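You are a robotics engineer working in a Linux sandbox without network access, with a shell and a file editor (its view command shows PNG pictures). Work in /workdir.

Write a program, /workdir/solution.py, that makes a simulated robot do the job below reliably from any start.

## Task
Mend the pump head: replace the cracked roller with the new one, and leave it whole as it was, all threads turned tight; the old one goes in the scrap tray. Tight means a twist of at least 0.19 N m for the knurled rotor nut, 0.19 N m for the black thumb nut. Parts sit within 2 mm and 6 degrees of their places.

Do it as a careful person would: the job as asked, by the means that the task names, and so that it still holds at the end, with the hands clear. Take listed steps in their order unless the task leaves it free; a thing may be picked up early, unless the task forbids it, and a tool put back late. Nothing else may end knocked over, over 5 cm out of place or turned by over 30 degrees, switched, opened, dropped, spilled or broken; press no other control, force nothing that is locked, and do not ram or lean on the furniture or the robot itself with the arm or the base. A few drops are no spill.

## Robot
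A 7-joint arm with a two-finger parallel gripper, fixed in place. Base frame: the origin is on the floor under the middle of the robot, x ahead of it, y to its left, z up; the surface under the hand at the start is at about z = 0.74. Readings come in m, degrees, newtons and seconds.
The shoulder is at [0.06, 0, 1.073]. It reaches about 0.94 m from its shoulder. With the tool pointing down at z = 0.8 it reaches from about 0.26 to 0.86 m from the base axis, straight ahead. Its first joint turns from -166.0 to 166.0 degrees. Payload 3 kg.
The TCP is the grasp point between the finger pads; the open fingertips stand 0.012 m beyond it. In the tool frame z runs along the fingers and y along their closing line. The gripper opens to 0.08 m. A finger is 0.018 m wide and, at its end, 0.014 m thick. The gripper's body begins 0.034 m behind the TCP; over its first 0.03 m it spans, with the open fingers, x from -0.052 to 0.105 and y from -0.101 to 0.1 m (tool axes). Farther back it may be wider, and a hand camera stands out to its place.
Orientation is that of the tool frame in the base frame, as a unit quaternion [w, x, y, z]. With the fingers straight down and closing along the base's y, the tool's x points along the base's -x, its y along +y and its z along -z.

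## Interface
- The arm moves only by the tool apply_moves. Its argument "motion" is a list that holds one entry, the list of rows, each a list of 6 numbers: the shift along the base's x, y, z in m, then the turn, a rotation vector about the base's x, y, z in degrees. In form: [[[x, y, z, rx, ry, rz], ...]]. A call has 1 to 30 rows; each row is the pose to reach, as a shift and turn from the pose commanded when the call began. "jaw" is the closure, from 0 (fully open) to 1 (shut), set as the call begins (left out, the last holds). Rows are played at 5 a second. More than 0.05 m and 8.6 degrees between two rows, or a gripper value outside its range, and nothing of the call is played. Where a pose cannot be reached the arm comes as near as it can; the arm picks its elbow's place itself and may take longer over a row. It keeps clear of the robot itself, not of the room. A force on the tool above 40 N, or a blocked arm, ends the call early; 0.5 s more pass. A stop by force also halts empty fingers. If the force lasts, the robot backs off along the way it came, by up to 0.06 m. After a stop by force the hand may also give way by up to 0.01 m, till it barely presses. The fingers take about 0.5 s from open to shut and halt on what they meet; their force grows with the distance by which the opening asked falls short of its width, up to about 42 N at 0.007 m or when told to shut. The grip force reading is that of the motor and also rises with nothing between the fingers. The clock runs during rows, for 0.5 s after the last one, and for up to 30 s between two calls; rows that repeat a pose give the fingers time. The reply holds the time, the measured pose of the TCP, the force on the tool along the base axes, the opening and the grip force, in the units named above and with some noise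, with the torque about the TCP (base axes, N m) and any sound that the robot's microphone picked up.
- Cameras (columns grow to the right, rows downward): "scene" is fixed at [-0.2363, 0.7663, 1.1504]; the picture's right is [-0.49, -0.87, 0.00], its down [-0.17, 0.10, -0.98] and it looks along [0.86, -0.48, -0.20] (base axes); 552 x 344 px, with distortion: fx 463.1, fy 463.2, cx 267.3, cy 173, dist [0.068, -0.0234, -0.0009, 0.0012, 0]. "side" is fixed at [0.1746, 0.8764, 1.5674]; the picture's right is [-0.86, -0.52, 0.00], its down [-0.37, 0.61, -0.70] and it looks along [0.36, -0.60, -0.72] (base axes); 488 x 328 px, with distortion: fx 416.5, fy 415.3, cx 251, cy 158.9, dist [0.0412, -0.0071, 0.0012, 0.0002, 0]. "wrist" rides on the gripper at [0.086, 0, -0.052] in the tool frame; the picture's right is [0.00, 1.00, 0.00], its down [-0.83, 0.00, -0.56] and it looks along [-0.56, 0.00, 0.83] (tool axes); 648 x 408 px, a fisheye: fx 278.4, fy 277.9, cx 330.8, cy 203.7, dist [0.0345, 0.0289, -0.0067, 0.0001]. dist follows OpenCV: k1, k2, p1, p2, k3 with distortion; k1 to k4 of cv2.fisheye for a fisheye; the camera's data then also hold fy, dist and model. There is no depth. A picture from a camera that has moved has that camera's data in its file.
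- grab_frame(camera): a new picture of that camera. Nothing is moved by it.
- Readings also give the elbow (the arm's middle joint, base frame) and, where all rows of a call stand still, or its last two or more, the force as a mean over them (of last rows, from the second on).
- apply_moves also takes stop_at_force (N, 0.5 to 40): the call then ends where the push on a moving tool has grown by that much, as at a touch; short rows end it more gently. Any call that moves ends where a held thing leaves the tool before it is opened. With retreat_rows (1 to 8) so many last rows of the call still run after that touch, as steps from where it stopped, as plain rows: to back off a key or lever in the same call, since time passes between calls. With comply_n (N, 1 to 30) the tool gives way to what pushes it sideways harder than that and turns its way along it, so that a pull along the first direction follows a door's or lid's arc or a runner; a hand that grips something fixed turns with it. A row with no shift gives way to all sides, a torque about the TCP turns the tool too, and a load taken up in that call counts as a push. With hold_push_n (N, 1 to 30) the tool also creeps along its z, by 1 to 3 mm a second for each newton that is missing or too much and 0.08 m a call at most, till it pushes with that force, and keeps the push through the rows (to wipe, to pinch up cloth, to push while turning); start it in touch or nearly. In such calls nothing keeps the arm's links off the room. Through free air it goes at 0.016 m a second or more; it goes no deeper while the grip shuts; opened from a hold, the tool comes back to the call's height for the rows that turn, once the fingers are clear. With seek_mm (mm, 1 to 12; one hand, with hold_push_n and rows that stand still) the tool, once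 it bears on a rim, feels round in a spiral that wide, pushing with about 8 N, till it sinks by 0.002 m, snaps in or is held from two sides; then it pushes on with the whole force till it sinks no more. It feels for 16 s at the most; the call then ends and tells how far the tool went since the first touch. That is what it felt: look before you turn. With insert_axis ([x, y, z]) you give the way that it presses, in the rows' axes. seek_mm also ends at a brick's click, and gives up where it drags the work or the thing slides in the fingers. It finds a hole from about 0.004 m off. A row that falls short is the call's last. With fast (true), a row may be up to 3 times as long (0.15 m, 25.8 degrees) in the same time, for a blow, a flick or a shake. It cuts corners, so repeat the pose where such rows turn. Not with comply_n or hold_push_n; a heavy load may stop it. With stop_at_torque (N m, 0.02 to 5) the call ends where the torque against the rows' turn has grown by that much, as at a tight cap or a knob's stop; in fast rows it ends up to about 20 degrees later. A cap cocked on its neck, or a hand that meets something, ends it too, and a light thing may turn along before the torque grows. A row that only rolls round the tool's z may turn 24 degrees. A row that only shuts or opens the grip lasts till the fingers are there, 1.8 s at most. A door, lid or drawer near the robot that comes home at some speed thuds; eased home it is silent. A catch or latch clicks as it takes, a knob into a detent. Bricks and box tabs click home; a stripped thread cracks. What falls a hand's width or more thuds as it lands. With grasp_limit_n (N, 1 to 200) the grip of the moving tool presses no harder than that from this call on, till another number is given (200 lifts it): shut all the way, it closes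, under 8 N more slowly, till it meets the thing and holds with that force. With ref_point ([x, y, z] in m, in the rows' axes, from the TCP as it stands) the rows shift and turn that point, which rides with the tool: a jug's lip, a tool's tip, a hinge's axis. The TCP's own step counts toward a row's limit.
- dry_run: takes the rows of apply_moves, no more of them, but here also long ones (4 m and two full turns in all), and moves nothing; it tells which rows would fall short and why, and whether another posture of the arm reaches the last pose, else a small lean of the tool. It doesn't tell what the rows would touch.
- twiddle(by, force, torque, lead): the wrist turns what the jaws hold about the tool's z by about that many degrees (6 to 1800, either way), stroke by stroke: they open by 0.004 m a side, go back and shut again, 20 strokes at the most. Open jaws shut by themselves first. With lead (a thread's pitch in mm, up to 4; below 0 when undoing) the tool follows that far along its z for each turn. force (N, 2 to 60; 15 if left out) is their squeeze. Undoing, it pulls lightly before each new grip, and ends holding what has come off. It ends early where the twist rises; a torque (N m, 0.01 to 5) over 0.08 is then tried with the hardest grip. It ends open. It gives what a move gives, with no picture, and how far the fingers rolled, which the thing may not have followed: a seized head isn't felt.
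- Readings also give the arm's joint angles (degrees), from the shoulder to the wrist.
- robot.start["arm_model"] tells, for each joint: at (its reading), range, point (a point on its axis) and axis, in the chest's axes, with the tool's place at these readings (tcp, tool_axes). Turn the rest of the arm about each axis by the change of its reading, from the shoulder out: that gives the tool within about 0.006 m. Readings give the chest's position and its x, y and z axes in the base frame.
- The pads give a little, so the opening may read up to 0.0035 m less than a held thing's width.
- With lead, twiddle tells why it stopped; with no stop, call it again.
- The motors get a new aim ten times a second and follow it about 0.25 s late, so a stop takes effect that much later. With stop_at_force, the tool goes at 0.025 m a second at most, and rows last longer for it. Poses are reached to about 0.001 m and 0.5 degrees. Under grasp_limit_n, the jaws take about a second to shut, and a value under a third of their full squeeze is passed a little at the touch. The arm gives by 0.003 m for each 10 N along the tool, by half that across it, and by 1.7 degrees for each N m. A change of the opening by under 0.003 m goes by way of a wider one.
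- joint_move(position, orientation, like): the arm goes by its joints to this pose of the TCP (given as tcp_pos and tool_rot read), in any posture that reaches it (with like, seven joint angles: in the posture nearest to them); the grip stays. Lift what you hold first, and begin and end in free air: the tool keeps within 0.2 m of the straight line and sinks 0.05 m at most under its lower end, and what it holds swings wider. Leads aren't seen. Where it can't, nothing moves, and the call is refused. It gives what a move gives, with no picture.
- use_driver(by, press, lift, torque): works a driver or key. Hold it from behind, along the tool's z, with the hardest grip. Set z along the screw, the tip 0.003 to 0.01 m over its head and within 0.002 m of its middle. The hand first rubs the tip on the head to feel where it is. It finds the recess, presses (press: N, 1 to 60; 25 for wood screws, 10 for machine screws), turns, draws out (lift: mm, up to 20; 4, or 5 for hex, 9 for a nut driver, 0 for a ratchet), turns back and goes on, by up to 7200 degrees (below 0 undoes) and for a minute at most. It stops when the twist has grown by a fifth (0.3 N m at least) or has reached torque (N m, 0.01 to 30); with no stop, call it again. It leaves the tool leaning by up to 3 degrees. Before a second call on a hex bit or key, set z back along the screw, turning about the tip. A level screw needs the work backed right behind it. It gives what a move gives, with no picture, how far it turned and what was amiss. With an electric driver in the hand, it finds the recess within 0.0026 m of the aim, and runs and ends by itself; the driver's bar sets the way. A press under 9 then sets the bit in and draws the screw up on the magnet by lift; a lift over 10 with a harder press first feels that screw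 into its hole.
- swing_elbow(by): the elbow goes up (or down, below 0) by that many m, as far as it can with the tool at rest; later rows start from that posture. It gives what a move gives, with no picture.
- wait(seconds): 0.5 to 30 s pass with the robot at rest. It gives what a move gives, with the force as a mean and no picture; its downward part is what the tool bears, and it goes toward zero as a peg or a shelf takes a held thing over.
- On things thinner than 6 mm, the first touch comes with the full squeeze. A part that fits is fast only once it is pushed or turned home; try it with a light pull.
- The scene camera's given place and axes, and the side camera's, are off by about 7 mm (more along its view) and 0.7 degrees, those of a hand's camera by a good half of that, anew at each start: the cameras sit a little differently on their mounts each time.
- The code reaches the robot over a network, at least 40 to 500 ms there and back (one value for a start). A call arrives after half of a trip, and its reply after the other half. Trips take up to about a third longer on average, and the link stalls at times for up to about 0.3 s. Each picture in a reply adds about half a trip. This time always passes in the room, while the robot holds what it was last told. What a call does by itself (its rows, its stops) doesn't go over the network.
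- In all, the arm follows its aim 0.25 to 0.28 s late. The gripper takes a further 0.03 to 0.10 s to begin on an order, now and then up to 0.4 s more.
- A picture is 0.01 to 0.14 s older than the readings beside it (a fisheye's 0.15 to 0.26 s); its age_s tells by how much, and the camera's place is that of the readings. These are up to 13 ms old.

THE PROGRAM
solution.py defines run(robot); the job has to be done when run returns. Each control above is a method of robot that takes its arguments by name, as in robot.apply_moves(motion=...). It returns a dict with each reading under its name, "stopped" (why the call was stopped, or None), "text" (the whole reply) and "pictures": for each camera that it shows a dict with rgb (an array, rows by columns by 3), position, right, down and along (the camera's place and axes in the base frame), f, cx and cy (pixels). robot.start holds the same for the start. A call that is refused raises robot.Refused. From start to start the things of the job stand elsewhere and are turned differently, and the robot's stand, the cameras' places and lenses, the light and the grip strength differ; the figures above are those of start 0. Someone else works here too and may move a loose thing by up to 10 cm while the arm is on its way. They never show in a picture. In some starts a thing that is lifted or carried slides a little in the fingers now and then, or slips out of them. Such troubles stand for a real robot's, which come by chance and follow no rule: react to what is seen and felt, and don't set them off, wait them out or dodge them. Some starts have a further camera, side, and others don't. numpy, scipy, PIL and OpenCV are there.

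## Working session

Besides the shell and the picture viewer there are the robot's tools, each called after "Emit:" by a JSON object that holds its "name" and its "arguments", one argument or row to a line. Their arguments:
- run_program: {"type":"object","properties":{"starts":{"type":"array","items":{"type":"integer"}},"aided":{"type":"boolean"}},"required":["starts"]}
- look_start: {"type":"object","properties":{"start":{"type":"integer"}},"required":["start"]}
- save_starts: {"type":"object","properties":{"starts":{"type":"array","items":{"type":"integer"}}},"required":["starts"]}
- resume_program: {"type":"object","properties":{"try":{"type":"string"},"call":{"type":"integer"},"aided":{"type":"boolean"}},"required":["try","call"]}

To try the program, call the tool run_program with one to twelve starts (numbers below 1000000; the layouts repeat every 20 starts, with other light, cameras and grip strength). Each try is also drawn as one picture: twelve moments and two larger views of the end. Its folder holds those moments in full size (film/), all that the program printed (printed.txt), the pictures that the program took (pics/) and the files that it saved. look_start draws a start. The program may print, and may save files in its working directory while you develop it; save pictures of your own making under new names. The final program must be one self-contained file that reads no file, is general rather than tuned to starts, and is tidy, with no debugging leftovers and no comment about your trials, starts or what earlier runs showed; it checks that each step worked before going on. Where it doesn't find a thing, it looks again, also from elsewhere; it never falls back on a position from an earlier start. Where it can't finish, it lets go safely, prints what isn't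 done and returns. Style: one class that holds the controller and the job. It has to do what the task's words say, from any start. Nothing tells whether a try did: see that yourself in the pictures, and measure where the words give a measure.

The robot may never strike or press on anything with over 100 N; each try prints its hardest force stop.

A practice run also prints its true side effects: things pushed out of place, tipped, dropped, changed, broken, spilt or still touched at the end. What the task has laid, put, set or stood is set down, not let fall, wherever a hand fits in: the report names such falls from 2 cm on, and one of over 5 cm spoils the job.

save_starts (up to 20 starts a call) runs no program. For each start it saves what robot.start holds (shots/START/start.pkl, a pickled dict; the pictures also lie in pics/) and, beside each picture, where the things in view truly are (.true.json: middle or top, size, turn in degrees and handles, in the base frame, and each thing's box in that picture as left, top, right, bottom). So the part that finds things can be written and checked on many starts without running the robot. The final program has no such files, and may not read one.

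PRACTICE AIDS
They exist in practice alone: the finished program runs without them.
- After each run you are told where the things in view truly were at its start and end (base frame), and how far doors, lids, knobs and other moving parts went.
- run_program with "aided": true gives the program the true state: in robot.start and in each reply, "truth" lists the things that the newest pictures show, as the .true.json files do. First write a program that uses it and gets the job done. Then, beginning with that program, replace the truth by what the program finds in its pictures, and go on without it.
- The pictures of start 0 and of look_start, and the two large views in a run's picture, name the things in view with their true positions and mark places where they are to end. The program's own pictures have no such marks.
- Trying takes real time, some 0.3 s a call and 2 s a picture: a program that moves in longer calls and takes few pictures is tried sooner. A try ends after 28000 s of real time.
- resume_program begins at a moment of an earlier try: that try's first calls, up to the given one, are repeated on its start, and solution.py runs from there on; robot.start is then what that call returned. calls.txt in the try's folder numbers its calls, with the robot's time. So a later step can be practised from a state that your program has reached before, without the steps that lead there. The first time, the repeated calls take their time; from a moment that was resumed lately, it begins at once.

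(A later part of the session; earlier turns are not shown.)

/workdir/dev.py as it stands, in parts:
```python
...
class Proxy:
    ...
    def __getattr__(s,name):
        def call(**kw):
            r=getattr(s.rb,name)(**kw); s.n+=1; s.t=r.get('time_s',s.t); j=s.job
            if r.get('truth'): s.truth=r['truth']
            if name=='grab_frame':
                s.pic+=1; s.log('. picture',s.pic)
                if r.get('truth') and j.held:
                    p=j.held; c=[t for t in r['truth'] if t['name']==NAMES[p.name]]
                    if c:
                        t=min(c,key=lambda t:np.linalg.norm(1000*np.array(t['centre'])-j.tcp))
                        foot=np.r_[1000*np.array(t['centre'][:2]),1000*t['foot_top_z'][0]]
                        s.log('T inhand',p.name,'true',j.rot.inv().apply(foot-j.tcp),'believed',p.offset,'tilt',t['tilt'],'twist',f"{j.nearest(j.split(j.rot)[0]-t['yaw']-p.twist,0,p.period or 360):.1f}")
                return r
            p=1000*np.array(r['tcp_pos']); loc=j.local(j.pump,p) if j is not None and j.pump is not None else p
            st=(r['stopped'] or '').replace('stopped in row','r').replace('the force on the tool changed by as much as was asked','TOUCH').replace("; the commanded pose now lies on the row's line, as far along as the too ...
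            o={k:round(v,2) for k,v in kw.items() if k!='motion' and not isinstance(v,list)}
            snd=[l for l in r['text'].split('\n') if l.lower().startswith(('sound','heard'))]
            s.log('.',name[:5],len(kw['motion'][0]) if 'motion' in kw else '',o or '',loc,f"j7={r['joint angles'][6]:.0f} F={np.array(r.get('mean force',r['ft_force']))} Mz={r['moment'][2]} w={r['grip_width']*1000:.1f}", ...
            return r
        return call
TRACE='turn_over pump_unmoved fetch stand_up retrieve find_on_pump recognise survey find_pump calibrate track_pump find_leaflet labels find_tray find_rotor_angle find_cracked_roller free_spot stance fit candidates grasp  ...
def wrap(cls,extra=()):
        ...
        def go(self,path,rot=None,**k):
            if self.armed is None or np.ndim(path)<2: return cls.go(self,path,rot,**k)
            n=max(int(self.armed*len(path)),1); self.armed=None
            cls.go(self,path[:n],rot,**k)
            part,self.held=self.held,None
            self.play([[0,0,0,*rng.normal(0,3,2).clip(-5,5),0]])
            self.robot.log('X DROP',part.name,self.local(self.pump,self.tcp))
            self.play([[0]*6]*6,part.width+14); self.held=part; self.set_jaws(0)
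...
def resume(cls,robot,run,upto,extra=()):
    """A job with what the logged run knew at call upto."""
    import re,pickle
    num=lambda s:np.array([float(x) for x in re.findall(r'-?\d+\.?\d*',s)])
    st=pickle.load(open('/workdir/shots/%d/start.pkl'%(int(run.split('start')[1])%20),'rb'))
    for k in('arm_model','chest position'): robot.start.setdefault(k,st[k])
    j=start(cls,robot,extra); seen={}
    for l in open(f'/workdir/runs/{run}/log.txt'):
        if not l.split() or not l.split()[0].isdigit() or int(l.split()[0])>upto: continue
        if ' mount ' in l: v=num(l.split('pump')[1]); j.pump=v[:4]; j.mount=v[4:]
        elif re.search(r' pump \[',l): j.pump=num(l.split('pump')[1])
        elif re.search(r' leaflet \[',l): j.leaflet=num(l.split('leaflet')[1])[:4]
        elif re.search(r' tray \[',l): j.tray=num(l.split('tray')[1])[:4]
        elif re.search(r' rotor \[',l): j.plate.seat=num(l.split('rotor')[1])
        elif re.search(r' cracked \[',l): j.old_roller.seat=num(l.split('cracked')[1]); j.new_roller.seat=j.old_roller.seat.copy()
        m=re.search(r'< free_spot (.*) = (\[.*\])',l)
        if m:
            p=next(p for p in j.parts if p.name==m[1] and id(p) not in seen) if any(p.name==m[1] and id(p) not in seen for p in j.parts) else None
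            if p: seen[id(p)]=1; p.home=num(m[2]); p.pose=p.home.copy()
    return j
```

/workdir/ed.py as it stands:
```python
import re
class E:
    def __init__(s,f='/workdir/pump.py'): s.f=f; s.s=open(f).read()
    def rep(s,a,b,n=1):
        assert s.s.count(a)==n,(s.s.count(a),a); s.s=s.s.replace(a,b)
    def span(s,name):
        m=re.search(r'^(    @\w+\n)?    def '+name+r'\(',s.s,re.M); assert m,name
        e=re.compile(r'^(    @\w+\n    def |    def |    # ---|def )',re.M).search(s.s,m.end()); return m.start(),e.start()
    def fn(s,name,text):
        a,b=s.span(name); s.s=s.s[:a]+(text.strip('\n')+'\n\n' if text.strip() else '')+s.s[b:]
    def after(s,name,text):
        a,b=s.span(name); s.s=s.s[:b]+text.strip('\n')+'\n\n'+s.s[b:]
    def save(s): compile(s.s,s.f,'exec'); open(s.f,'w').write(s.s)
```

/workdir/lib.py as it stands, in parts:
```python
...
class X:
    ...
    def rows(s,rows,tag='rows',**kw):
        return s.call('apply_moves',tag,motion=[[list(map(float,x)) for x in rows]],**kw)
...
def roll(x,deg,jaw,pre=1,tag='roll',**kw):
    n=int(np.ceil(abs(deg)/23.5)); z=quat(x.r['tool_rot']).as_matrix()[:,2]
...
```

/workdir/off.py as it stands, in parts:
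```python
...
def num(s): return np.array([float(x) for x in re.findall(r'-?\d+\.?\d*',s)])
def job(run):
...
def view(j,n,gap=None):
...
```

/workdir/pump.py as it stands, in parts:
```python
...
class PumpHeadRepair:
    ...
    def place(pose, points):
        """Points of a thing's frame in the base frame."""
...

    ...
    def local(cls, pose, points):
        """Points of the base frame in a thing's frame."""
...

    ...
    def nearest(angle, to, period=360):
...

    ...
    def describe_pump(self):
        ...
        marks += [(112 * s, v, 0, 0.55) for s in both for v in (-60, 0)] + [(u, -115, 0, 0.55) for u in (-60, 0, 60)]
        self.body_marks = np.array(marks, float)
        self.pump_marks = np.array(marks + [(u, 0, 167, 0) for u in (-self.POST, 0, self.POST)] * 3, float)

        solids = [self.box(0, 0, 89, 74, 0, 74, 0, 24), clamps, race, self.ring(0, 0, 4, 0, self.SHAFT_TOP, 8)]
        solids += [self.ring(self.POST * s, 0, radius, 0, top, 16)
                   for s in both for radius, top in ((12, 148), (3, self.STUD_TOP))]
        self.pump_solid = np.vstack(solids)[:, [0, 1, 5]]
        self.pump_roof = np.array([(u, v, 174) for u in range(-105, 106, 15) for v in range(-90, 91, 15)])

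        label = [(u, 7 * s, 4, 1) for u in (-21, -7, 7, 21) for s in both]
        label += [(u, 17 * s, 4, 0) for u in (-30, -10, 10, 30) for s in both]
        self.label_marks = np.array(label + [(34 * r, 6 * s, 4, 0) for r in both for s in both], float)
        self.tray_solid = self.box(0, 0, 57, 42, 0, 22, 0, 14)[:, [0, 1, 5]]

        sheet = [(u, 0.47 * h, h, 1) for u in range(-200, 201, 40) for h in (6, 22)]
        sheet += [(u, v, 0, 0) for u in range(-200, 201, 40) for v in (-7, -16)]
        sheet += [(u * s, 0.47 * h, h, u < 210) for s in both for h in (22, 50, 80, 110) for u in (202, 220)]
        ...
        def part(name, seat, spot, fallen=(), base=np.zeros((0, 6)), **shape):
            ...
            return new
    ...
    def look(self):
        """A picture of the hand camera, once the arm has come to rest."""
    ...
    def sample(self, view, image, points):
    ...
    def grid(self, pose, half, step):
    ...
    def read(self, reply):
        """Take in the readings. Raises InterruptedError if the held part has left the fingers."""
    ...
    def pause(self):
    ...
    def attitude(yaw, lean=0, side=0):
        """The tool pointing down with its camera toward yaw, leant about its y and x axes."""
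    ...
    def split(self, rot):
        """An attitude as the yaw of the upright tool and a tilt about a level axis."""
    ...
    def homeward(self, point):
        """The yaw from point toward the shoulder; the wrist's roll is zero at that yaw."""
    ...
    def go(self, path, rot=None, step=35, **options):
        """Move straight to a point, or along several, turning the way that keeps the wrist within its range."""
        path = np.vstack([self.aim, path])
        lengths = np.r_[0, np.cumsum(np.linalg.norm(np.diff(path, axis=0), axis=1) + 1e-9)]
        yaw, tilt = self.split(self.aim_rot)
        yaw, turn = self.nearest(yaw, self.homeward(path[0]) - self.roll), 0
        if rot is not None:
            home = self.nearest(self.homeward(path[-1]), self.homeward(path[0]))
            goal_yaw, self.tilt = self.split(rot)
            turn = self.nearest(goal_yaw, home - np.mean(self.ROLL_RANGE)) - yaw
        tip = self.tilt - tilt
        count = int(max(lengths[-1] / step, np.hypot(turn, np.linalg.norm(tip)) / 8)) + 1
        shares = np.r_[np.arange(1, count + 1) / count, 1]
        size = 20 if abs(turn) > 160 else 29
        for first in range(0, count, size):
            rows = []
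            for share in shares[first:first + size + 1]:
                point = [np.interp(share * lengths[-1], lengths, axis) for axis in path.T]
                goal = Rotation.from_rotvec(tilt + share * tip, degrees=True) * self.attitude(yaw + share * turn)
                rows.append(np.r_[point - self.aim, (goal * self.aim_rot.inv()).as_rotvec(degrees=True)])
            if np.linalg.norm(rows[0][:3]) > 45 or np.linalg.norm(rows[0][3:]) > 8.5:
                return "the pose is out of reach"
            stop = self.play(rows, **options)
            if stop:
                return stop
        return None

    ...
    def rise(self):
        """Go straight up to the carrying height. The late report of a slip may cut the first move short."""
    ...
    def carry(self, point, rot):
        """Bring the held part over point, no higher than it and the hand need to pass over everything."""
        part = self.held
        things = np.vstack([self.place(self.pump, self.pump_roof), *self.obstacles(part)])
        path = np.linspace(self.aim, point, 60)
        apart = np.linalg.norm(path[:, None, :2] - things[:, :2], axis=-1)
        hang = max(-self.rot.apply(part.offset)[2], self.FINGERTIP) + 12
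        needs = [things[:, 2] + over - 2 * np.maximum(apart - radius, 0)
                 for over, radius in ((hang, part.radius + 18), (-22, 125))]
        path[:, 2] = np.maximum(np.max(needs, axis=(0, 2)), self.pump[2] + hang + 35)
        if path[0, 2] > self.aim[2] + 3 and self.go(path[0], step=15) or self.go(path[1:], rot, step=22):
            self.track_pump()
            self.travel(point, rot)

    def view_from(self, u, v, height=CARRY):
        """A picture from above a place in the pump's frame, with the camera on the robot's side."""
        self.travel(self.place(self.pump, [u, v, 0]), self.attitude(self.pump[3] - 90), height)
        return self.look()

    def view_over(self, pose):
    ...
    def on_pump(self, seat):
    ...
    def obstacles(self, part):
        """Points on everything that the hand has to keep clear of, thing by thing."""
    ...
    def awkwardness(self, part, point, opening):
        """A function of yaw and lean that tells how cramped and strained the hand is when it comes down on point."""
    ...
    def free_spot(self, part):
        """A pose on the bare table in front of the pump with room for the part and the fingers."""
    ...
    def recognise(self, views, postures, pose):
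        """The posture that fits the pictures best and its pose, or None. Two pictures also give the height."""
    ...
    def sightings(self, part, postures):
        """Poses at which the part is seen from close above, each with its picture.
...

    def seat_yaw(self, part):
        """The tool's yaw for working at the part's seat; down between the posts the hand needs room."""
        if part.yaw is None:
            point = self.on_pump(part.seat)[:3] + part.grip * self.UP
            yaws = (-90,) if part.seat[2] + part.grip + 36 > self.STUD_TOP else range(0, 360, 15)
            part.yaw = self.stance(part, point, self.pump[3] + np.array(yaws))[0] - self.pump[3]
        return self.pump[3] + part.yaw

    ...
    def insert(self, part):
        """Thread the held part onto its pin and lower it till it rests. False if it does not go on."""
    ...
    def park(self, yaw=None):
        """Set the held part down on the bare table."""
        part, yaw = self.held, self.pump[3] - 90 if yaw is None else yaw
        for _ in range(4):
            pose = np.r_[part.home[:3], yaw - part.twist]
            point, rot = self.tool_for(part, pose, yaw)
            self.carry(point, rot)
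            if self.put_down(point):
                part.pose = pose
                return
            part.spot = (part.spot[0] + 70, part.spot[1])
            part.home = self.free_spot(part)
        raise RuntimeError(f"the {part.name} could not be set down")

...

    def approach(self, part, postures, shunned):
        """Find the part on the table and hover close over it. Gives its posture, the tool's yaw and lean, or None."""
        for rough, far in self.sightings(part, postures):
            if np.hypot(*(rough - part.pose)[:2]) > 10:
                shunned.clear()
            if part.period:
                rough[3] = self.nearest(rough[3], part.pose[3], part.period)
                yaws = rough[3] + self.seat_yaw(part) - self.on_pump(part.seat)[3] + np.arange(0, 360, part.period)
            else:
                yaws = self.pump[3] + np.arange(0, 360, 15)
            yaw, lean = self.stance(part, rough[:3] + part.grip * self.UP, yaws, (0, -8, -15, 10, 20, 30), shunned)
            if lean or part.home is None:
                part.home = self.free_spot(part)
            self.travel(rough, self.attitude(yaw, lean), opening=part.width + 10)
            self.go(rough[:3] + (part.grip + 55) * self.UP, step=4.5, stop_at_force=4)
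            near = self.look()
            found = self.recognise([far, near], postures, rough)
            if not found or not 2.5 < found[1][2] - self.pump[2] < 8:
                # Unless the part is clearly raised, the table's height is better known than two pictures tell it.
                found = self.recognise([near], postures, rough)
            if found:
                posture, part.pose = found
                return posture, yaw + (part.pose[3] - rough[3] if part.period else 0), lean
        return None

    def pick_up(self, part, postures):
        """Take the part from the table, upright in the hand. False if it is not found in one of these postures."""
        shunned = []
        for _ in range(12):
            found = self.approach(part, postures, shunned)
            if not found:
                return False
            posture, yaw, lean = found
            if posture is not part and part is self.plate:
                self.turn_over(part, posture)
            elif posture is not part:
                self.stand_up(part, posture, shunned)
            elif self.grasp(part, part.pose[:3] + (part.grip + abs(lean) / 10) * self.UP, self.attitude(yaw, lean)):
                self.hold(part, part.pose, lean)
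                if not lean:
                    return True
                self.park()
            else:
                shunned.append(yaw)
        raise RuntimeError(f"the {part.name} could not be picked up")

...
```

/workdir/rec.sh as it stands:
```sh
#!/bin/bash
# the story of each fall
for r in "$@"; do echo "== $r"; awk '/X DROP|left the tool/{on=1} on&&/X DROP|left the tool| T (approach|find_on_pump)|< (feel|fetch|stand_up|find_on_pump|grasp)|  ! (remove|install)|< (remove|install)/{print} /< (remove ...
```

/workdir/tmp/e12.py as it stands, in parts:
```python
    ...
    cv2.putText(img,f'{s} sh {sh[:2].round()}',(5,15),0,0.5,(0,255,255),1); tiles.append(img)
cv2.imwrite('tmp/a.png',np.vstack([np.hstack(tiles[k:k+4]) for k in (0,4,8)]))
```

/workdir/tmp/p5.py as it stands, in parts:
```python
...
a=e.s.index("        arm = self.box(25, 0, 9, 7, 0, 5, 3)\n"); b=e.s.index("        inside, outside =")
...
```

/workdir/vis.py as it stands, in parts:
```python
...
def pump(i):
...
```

```bash
cd /workdir; cat > tmp/p6.py <<'P'
import sys; sys.path.insert(0,'/workdir')
from ed import E
e=E()
e.rep('''        tip = self.tilt - tilt
        count = int(max(lengths[-1] / step, np.hypot(turn, np.linalg.norm(tip)) / 8)) + 1
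        shares = np.r_[np.arange(1, count + 1) / count, 1]
        size = 20 if abs(turn) > 160 else 29
''','''
        def attitude_at(share):
            return (Rotation.from_rotvec(tilt + share * (self.tilt - tilt), degrees=True)
                    * self.attitude(yaw + share * turn))

        swing = max(10 * np.degrees((attitude_at(share + 0.1) * attitude_at(share).inv()).magnitude())
                    for share in np.arange(10) / 10)
        count = int(max(lengths[-1] / step, swing / 8)) + 1
        shares = np.r_[np.arange(1, count + 1) / count, 1]
        size = 20 if swing > 160 else 29
''')
e.rep('''                goal = Rotation.from_rotvec(tilt + share * tip, degrees=True) * self.attitude(yaw + share * turn)
                rows.append(np.r_[point - self.aim, (goal * self.aim_rot.inv()).as_rotvec(degrees=True)])
''','''                rows.append(np.r_[point - self.aim, (attitude_at(share) * self.aim_rot.inv()).as_rotvec(degrees=True)])
''')
e.fn('travel','''
    def untwist(self):
        """Bring the elbow back up if leaning poses have wound the arm round. Gives whether the arm has moved."""
        if abs(self.reply["joint angles"][2]) < 40:
            return False
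        point = self.place(self.pump, [0, -60, self.HIGH])
        home = self.homeward(point)
        self.rise()
        self.go(point)
        try:
            self.read(self.robot.joint_move(position=(point / 1000).tolist(),
                                            orientation=np.roll(self.attitude(home).as_quat(), 1).tolist(),
                                            like=[self.nearest(home + 180, 0), 20, 0, 90, 0, 70, 0]))
        except self.robot.Refused as refusal:
            print("The arm stays wound:", refusal)
        self.aim, self.aim_rot, self.tilt = self.tcp, self.rot, np.zeros(3)
        return True

    def travel(self, point, rot, height=CARRY, **options):
        """Go over everything to a height above point, or as near as the arm reaches."""
        goal = np.r_[point[:2], self.pump[2] + height]
        wrist = goal - 207 * rot.apply(self.UP) - self.shoulder
        excess = np.hypot(*wrist[:2]) - np.sqrt((self.STRETCH + 25) ** 2 - wrist[2] ** 2)
        goal[:2] -= max(excess, 0) * wrist[:2] / np.hypot(*wrist[:2])
        for _ in range(2):
            self.rise()
            stop = self.go(goal, rot, step=25 if self.held else 35, **options)
            if not stop:
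                return
            self.pause()
            self.untwist()
        raise RuntimeError(f"the arm was stopped on its way ({stop})")
''')
e.rep('''        things = np.vstack([self.place(self.pump, self.pump_roof), *self.obstacles(part)])
''','''        things = np.vstack(self.obstacles(part))
''')
e.rep('''((hang, part.radius + 18), (-22, 125))]''','''((hang, part.radius + 18), (1.8 * abs(part.lean) - 22, 125))]''')
e.rep('''        self.pump_roof = np.array([(u, v, 174) for u in range(-105, 106, 15) for v in range(-90, 91, 15)])
''','')
e.rep('''        self.travel(self.place(self.pump, [u, v, 0]), self.attitude(self.pump[3] - 90), height)
        return self.look()
''','''        point, rot = self.place(self.pump, [u, v, 0]), self.attitude(self.pump[3] - 90)
        self.travel(point, rot, height)
        if not self.held and self.untwist():
            self.travel(point, rot, height)
        return self.look()
''')
e.fn('stance','''
    def stance(self, part, point, yaws, leans=(0,), shunned=(), opening=None, detour=lambda yaw: False):
        """The yaw and lean with which the hand comes down on point with the most room and least effort."""
        awkward = self.awkwardness(part, point, opening or part.width + 10)

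        def cost(choice):
            yaw, lean = choice
            return (awkward(yaw, lean) + (40 + abs(lean)) * (lean != 0 or detour(yaw))
                    + sum(200 for bad in shunned if abs(self.nearest(yaw - bad, 0, 180)) < 25))

        return min(((yaw, lean) for yaw in yaws for lean in leans), key=cost)
''')
e.after('seat_yaw','''
    def askew(self, part, twist):
        """By how much a grip, turned by twist against the part, differs from one that suits the part's seat."""
        return self.nearest(twist - self.seat_yaw(part) + self.on_pump(part.seat)[3], 0, part.period or 1)
''')
e.rep('''        part, yaw = self.held, self.pump[3] - 90 if yaw is None else yaw
''','''        part = self.held
        if yaw is None:
            yaw = self.pump[3] - 90 + self.askew(part, part.twist)
''')
e.fn('approach','''
    def approach(self, part, postures, shunned):
        """Find the part on the table and hover close over it. Gives its posture, the tool's yaw and lean, or None."""
        for rough, far in self.sightings(part, postures):
            def detour(yaw):
                return abs(self.askew(part, yaw - rough[3])) > 7

            if np.hypot(*(rough - part.pose)[:2]) > 10:
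                shunned.clear()
            yaws = self.pump[3] + np.arange(0, 360, 15)
            if part.period:
                rough[3] = self.nearest(rough[3], part.pose[3], part.period)
                yaws -= self.askew(part, yaws[0] - rough[3])
            yaw, lean = self.stance(part, rough[:3] + part.grip * self.UP, yaws, (0, -8, -15, 10, 20, 30), shunned,
                                    detour=detour)
            if lean or detour(yaw) or part.home is None:
                part.home = self.free_spot(part)
            self.travel(rough, self.attitude(yaw, lean), opening=part.width + 10)
            self.go(rough[:3] + (part.grip + 55) * self.UP, step=4.5, stop_at_force=4)
            near = self.look()
            found = self.recognise([far, near], postures, rough)
            if not found or not 2.5 < found[1][2] - self.pump[2] < 8:
                # Unless the part is clearly raised, the table's height is better known than two pictures tell it.
                found = self.recognise([near], postures, rough)
            if found:
                posture, part.pose = found
                return posture, yaw + (part.pose[3] - rough[3] if part.period else 0), lean
        return None
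''')
e.rep('''                if not lean:
                    return True
                self.park()''','''                if not lean and abs(self.askew(part, part.twist)) < 7:
                    return True
                self.park()''')
e.save()
P
python3 tmp/p6.py; sed -i "s/TRACE='turn_over /TRACE='turn_over /" dev.py
cat > tmp/e13.py <<'P'
import sys; sys.path.insert(0,'/workdir')
import off,cv2,numpy as np,re
from scipy import ndimage
j=off.job('025_start124')
pics=[(int(l.split()[0]),int(l.split()[-1])) for l in j.log if '. picture' in l]
print([p for p in pics if 50<p[0]<125])
def change(pair, points):
    old, new = (j.sample(view, cv2.GaussianBlur(view["log"], (0, 0), 0.8), j.place(view["pump"], points)) for view in pair)
    new -= np.nanmedian(new - old, axis=(0, 1))
    low, high = ndimage.minimum_filter(old, (3, 3, 1)), ndimage.maximum_filter(old, (3, 3, 1))
    return np.clip(np.nan_to_num(np.maximum(new - high, low - new).max(2)) / 0.2 - 0.3, 0, 1)
n=int(sys.argv[1])
pairs=[(off.view(j,n),off.view(j,23)),(off.view(j,n+1),off.view(j,24))]
g=j.grid([0,0,9,0],140,1.5)
c=[change(p,g) for p in pairs]; s=ndimage.gaussian_filter(c[0]*c[1],25.6/4)
k=np.unravel_index(s.argmax(),s.shape); print(g[k],s.max())
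cv2.imwrite('tmp/a.png',cv2.resize((255*np.hstack([*c,s*2]).clip(0,1)[::-1]).astype(np.uint8),None,fx=1.5,fy=1.5))
P
python3 tmp/e13.py 18
```

```text
[(51, 17), (54, 18), (57, 19), (60, 20), (63, 21), (111, 22), (119, 23), (122, 24)]
[-13.5 136.5   9. ] 0.99420136
```

View /workdir/tmp/a.png

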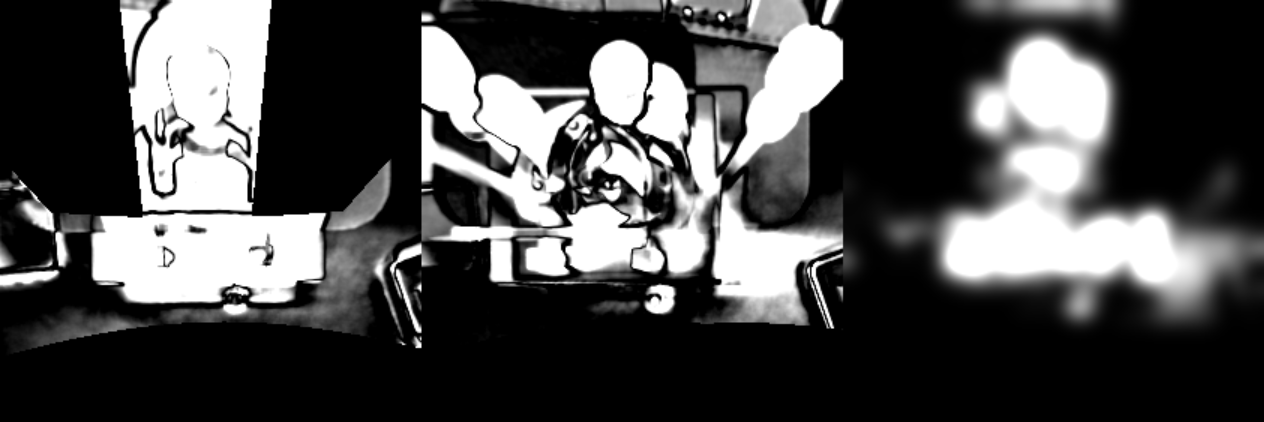

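```bash
cd /workdir; python3 tmp/e13.py 19
```

```text
[(51, 17), (54, 18), (57, 19), (60, 20), (63, 21), (111, 22), (119, 23), (122, 24)]
[ 27.  -88.5   9. ] 0.6161271
```

View /workdir/tmp/a.png

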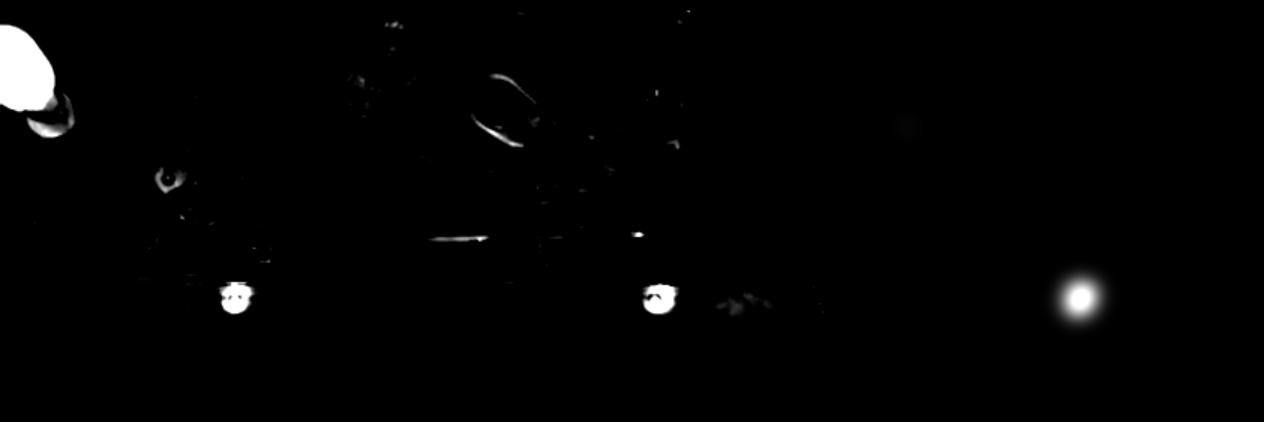

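```bash
cd /workdir; cat > tmp/e14.py <<'P'
import sys; sys.path.insert(0,'/workdir')
import off,cv2,numpy as np,re,glob
for f in sorted(glob.glob('/workdir/runs/02[0-5]*/log.txt')):
    run=f.split('/')[-2]; L=open(f).read().split('\n')
    if not any('T find_on_pump' in l for l in L) or run.startswith('024'): continue
    j=off.job(run); last=None
    for i,l in enumerate(L):
        m=re.search(r'T find_on_pump (.*?) +(\[.*?\]) err (\[.*?\]) tilt (\S+)',l)
        if not m: continue
        at=off.num(m[2]); err=off.num(m[3])
        j.pump=off.num([x for x in L[:i] if re.search(r' pump \[',x)][-1].split('pump')[1])[:4]
        true=j.place(j.pump,at)-err
        if last is not None and np.linalg.norm(true-last)<2: continue
        last=true
        ns=[int(x.split()[-1]) for x in L[:i] if '. picture' in x][-2:]
        part=[p for p in j.parts if p.name==m[1]][0]
        views=[off.view(j,n) for n in ns]
        r=j.recognise(views,part.postures,np.r_[j.place(j.pump,at)-[0,0,part.top/2],0])
        nxt=[x for x in L[i:] if '< fetch' in x][0].split('=')[1].split()[0]
        print(run,m[1],'true',j.local(j.pump,true),'tilt',m[4],'err',err,'refined',None if r is None else (part.postures.index(r[0]),r[1][:3]+[0,0,part.top/2]-true),nxt)
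P
python3 tmp/e14.py
```

```text
025_start112 spacer true [-53.2 -23.6 157.4] tilt 0 err [ 0.2  1.3 -2.4] refined (0, array([ 0.8, -0.2,  0.3])) True
025_start112 new roller true [  2.2 -61.2  83.4] tilt 90 err [ 12.  -12.4   8.6] refined None False
025_start112 new roller true [-23.  -13.2  91.4] tilt 0 err [-26.7 -43.5   3.6] refined (1, array([-30.5, -37.1,  -2.8])) False
025_start113 thumb nut true [ 57.5 -73.5  78.2] tilt 0 err [ 6.   0.4 -1.2] refined (0, array([0.2, 0.6, 1. ])) False
025_start115 cracked roller true [-10.1 -37.9  88. ] tilt 114 err [  0.   -1.6 -11. ] refined (1, array([-0.3,  0.3,  0.4])) True
025_start120 spacer true [-30.7 -49.  157. ] tilt 0 err [ 0.1  1.3 -2. ] refined (0, array([0.5, 0.2, 1. ])) True
025_start120 rotor nut true [ 11. -71.  78.] tilt 0 err [ 4.2  0.7 -1. ] refined (0, array([0.2, 0.6, 1.4])) False
025_start123 new roller true [ 70.  -70.8  86.1] tilt 0 err [ 1.6 -5.5 -0.1] refined (0, array([ 1.2, -0.3, -0.4])) TrueTraceback (most recent call last):
  File "/workdir/tmp/e14.py", line 19, in <module>
    nxt=[x for x in L[i:] if '< fetch' in x][0].split('=')[1].split()[0]
        ~~~~~~~~~~~~~~~~~~~~~~~~~~~~~~~~~~~~^^^
IndexError: list index out of range
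```

```bash
cd /workdir; ./rec.sh runs/025_start112 | sed -n '/DROP new roller/,$p'; grep -n "40 N" runs/025_start112/log.txt | cut -c1-200; n=$(grep -n "40 N" runs/025_start112/log.txt | cut -d: -f1); sed -n "$((n-8)),$((n+3))p" runs/025_start112/log.txt | sed -E 's/ +/ /g' | cut -c1-160;  ./rec.sh runs/025_start120 | sed -n '/DROP rotor nut/,/< remove rotor nut/p'; awk '/X DROP rotor nut/{on=1} on&&/> fetch/{f=1} f{print} /< fetch/{f=0} /< remove rotor nut/{exit}' runs/025_start120/log.txt | sed -E 's/ +/ /g' | grep -vE 'wait|picture|free_spot' | cut -c1-150 | head -50
```

```text
479 X DROP new roller [-27.8 -61.9 215. ]
489 < feel new roller = None
495 T find_on_pump new roller [ 19.5 -61.5 92. ] err [ 12. -12.4 8.6] tilt 90
504 < fetch new roller = False
511 T find_on_pump new roller [-12. -63. 95.] err [-26.7 -43.5 3.6] tilt 0
519 < fetch new roller = False
526 < find_on_pump new roller = None
537 T approach new roller lying [-166. -75.5 0. ] err [0.9 0.4 3.6] tilt 90
553 < fetch new roller = True
553 < stand_up new roller = None
562 T approach new roller lying [ 259.1 -248.1 0. ] err [0.8 0. 2.6] tilt 90
573 < stand_up new roller = None
582 T approach new roller new roller [ 259. -245.6 0. ] err [ 0.5 -0.1 -0.4] tilt 0
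605 < feel new roller = 0.46
605 < install new roller = None
813: 503  878.5     . apply 2 {'jaw': 1.0} [ 23.  -64.7  99.5] j7=8 F=[-2.3 -1.6  2.3] Mz=0.01 w=3.9 r 1: the force on the tool passed its limit at 40 N (the readings are from after the stop); the com
 496 863.0 . apply 8 [ 128.3 -225.3 215.5] j7=-55 F=[ 0. 0.1 -0.5] Mz=0.02 w=10.1 
 497 864.2 . wait {'seconds': 0.6} [ 128.3 -225.4 215.4] j7=-55 F=[ 0.1 0. -0.1] Mz=-0.03 w=10.1 
 498 864.2 . picture 72
 498 864.2 < free_spot new roller = [590. -17.5 739.6 315. ] cpu 0.1
 499 866.9 . apply 9 {'jaw': np.float64(0.5)} [ 19.4 -61.2 211.4] j7=14 F=[-1.2 -0.9 -0.5] Mz=0.02 w=40.1 
 500 873.6 . apply 30 {'stop_at_force': 3} [ 19.6 -60.8 125.9] j7=10 F=[-0.3 0.3 -0.4] Mz=-0.01 w=40.1 
 501 876.5 . apply 11 {'stop_at_force': 3} [ 20.8 -61. 98.9] j7=8 F=[-0.9 -0.1 -0.8] Mz=-0.01 w=40.1 r 11: TOUCH 
 502 877.6 . apply 2 [ 20.8 -61. 100. ] j7=8 F=[ 0.5 -0.6 0.4] Mz=-0.01 w=40.1 
 503 878.5 . apply 2 {'jaw': 1.0} [ 23. -64.7 99.5] j7=8 F=[-2.3 -1.6 2.3] Mz=0.01 w=3.9 r 1: the force on the tool passed its limit at 40 N (the readings are f
 504 879.8 . apply 2 {'jaw': np.float64(0.5)} [ 23. -64.8 99.5] j7=8 F=[ 0.1 -0.1 0.1] Mz=0.0 w=39.9 
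 504 879.8 < fetch new roller = False cpu 0.1
 504 879.8 > find_on_pump new roller
477 X DROP rotor nut [ 11. -70.3 202.4]
489 < feel rotor nut = None
495 T find_on_pump rotor nut [ 13.5 -67.5 77. ] err [ 4.2 0.7 -1. ] tilt 0
502 < fetch rotor nut = False
509 T find_on_pump rotor nut [ 13.5 -67.5 77. ] err [ 3.7 0.3 -1. ] tilt 0
519 < fetch rotor nut = False
526 T find_on_pump rotor nut [ 13.5 -67.5 77. ] err [ 4.4 1.8 -1. ] tilt 0
533 < fetch rotor nut = False
540 T find_on_pump rotor nut [ 13.5 -69. 77. ] err [ 3.3 0.8 -1. ] tilt 0
554 < fetch rotor nut = True
563 T approach rotor nut rotor nut [ 196.8 -200.6 3.9] err [ 35. -70.7 3.9] tilt 0
569 < grasp rotor nut = False
581 T approach rotor nut rotor nut [ 122.5 -174.2 0. ] err [ 0.7 0.3 -0. ] tilt 0
592 < remove rotor nut = None
 495 907.6 > fetch rotor nut [577.2 388.7 817. ] ()
 495 907.6 < stance rotor nut = (585.12, -30) cpu 0.0
 496 910.8 . apply 8 [ 131.2 -224. 217.3] j7=-18 F=[ 0.6 -0.1 -0.5] Mz=-0.02 w=10.1 
 499 914.6 . apply 7 {'jaw': np.float64(0.57)} [ 14. -67.4 213.3] j7=9 F=[-0.2 -0.1 0.2] Mz=-0.01 w=35.1 
 500 921.4 . apply 30 {'stop_at_force': 3} [ 13.3 -67.8 126.4] j7=16 F=[-0.3 0.1 -0.1] Mz=0.05 w=35.1 
 501 924.4 . apply 17 {'stop_at_force': 3} [ 12.9 -67.4 102.8] j7=18 F=[ 0.8 -1.2 0.3] Mz=-0.04 w=35.1 r 12: TOUCH 
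 502 925.5 . apply 2 [ 13.1 -67.3 104.1] j7=18 F=[-0.1 -0.4 0.1] Mz=0.02 w=35.1 
 502 925.5 < fetch rotor nut = False cpu 0.1
 509 933.8 > fetch rotor nut [576.7 388.3 817. ] (585.12)
 509 933.8 < stance rotor nut = (555.15, -15) cpu 0.0
 510 937.0 . apply 8 [ 130.2 -229.2 213.4] j7=-20 F=[0.9 1. 0.1] Mz=0.03 w=35.1 
 513 940.8 . apply 7 {'jaw': np.float64(0.57)} [ 13.5 -67.2 212.2] j7=42 F=[ 0.6 0.1 -0.3] Mz=0.01 w=35.1 
 514 947.5 . apply 30 {'stop_at_force': 3} [ 12.2 -65. 126.8] j7=50 F=[ 0.3 -0.3 0.3] Mz=-0.01 w=35.1 
 515 951.3 . apply 16 {'stop_at_force': 3} [ 13.2 -66.2 86.1] j7=53 F=[-0.9 0.2 1.3] Mz=0.02 w=35.1 r 16: TOUCH 
 516 952.5 . apply 2 [ 13.3 -66.4 87. ] j7=53 F=[ 0. -0.2 0.5] Mz=0.01 w=35.1 
 517 953.8 . apply 2 {'jaw': 1.0} [ 13.8 -67.3 86.7] j7=53 F=[-2.1 -2.9 0.6] Mz=-0.07 w=25.1 
 518 955.5 . apply 6 {'stop_at_force': 8} [ 14. -67.4 94.9] j7=52 F=[-3. -3.8 -0.6] Mz=-0.07 w=25.1 r 5: TOUCH 
 519 957.2 . apply 2 {'jaw': np.float64(0.57)} [ 14. -67.4 95. ] j7=52 F=[-0.3 -0.2 -0.1] Mz=-0.01 w=34.8 
 519 957.2 < fetch rotor nut = False cpu 0.1
 526 965.5 > fetch rotor nut [577.4 388.8 817. ] (585.12, 555.15)
 526 965.5 < stance rotor nut = (615.27, -15) cpu 0.0
 527 968.7 . apply 8 [ 129.1 -227.8 214.1] j7=-19 F=[ 0.2 -0.4 0.4] Mz=0.01 w=34.8 
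 530 972.5 . apply 7 {'jaw': np.float64(0.57)} [ 14.6 -65.2 215.3] j7=-31 F=[ 0.1 0.2 -0.2] Mz=-0.04 w=34.8 
 531 979.2 . apply 30 {'stop_at_force': 3} [ 14.5 -66.8 126.1] j7=-27 F=[-0.8 -0.6 1.1] Mz=0.04 w=34.8 
 532 982.2 . apply 17 {'stop_at_force': 3} [ 14.7 -66. 104.2] j7=-26 F=[-0.3 -0.1 2.4] Mz=0.02 w=34.8 r 12: TOUCH 
 533 983.4 . apply 2 [ 13.2 -65.4 104.4] j7=-26 F=[-0.3 -0.2 -0.7] Mz=0.02 w=34.8 
 533 983.4 < fetch rotor nut = False cpu 0.1
 540 991.9 > fetch rotor nut [576.3 387.8 817. ] (585.12, 555.15, 615.27)
 540 991.9 < stance rotor nut = (660.27, 0) cpu 0.0
 541 995.1 . apply 8 [ 128.3 -225.2 216. ] j7=-20 F=[-0.3 -0.5 0.6] Mz=0.01 w=34.8 
 544 999.7 . apply 11 {'jaw': np.float64(0.57)} [ 11.3 -69.4 216. ] j7=-68 F=[-0.2 0.8 0.2] Mz=0.02 w=34.8 
 545 1006.5 . apply 30 {'stop_at_force': 3} [ 14.1 -68.8 124.5] j7=-64 F=[-0.1 1. 0.4] Mz=0.01 w=34.8 
 546 1010.6 . apply 17 {'stop_at_force': 3} [ 12.9 -69.3 84.4] j7=-63 F=[ 0.6 -0.8 0.8] Mz=0.04 w=34.8 r 17: TOUCH 
 547 1011.8 . apply 2 [ 12.8 -69.3 85.4] j7=-63 F=[-0.3 -0.1 0. ] Mz=-0.02 w=34.8 
 548 1013.1 . apply 2 {'jaw': 1.0} [ 12.8 -69.3 85.3] j7=-63 F=[0. 0.1 0.1] Mz=0.01 w=24.6 
 549 1015.0 . apply 6 {'stop_at_force': 8} [ 12.7 -69.6 100.1] j7=-64 F=[ 0.2 0.1 -0.7] Mz=0.02 w=24.6 
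 549 1015.0 > park -73.31
 549 1015.0 > carry [613.9 166.1 760. ] rot
 550 1017.6 . apply 9 [ 13.2 -67.8 206.3] j7=-68 F=[ 0.1 -0.5 -0.3] Mz=0.0 w=24.6 
 551 1021.1 . apply 14 [ 193.6 -199.8 116.7] j7=-74 F=[-0.4 -1. -0.1] Mz=0.01 w=24.6 
 551 1021.1 < carry = None cpu 0.0
 551 1021.1 > put_down [613.9 166.1 760. ]
 552 1026.4 . apply 23 {'stop_at_force': 4} [ 197. -200.8 28.6] j7=-68 F=[ 0.1 0.6 -0.6] Mz=0.01 w=24.6 
 553 1029.8 . apply 14 {'stop_at_force': 3} [ 197. -199.8 13.4] j7=-67 F=[-0.1 -0.2 1. ] Mz=0.02 w=24.6 r 13: TOUCH 
 554 1030.9 . apply 2 {'jaw': 0.55} [ 197.1 -199.8 13.4] j7=-67 F=[0.3 0.1 0.1] Mz=0.01 w=35.5 
 554 1030.9 < put_down = True cpu 0.0
 554 1030.9 < park = None cpu 0.0
 554 1030.9 < fetch rotor nut = True cpu 0.1
```

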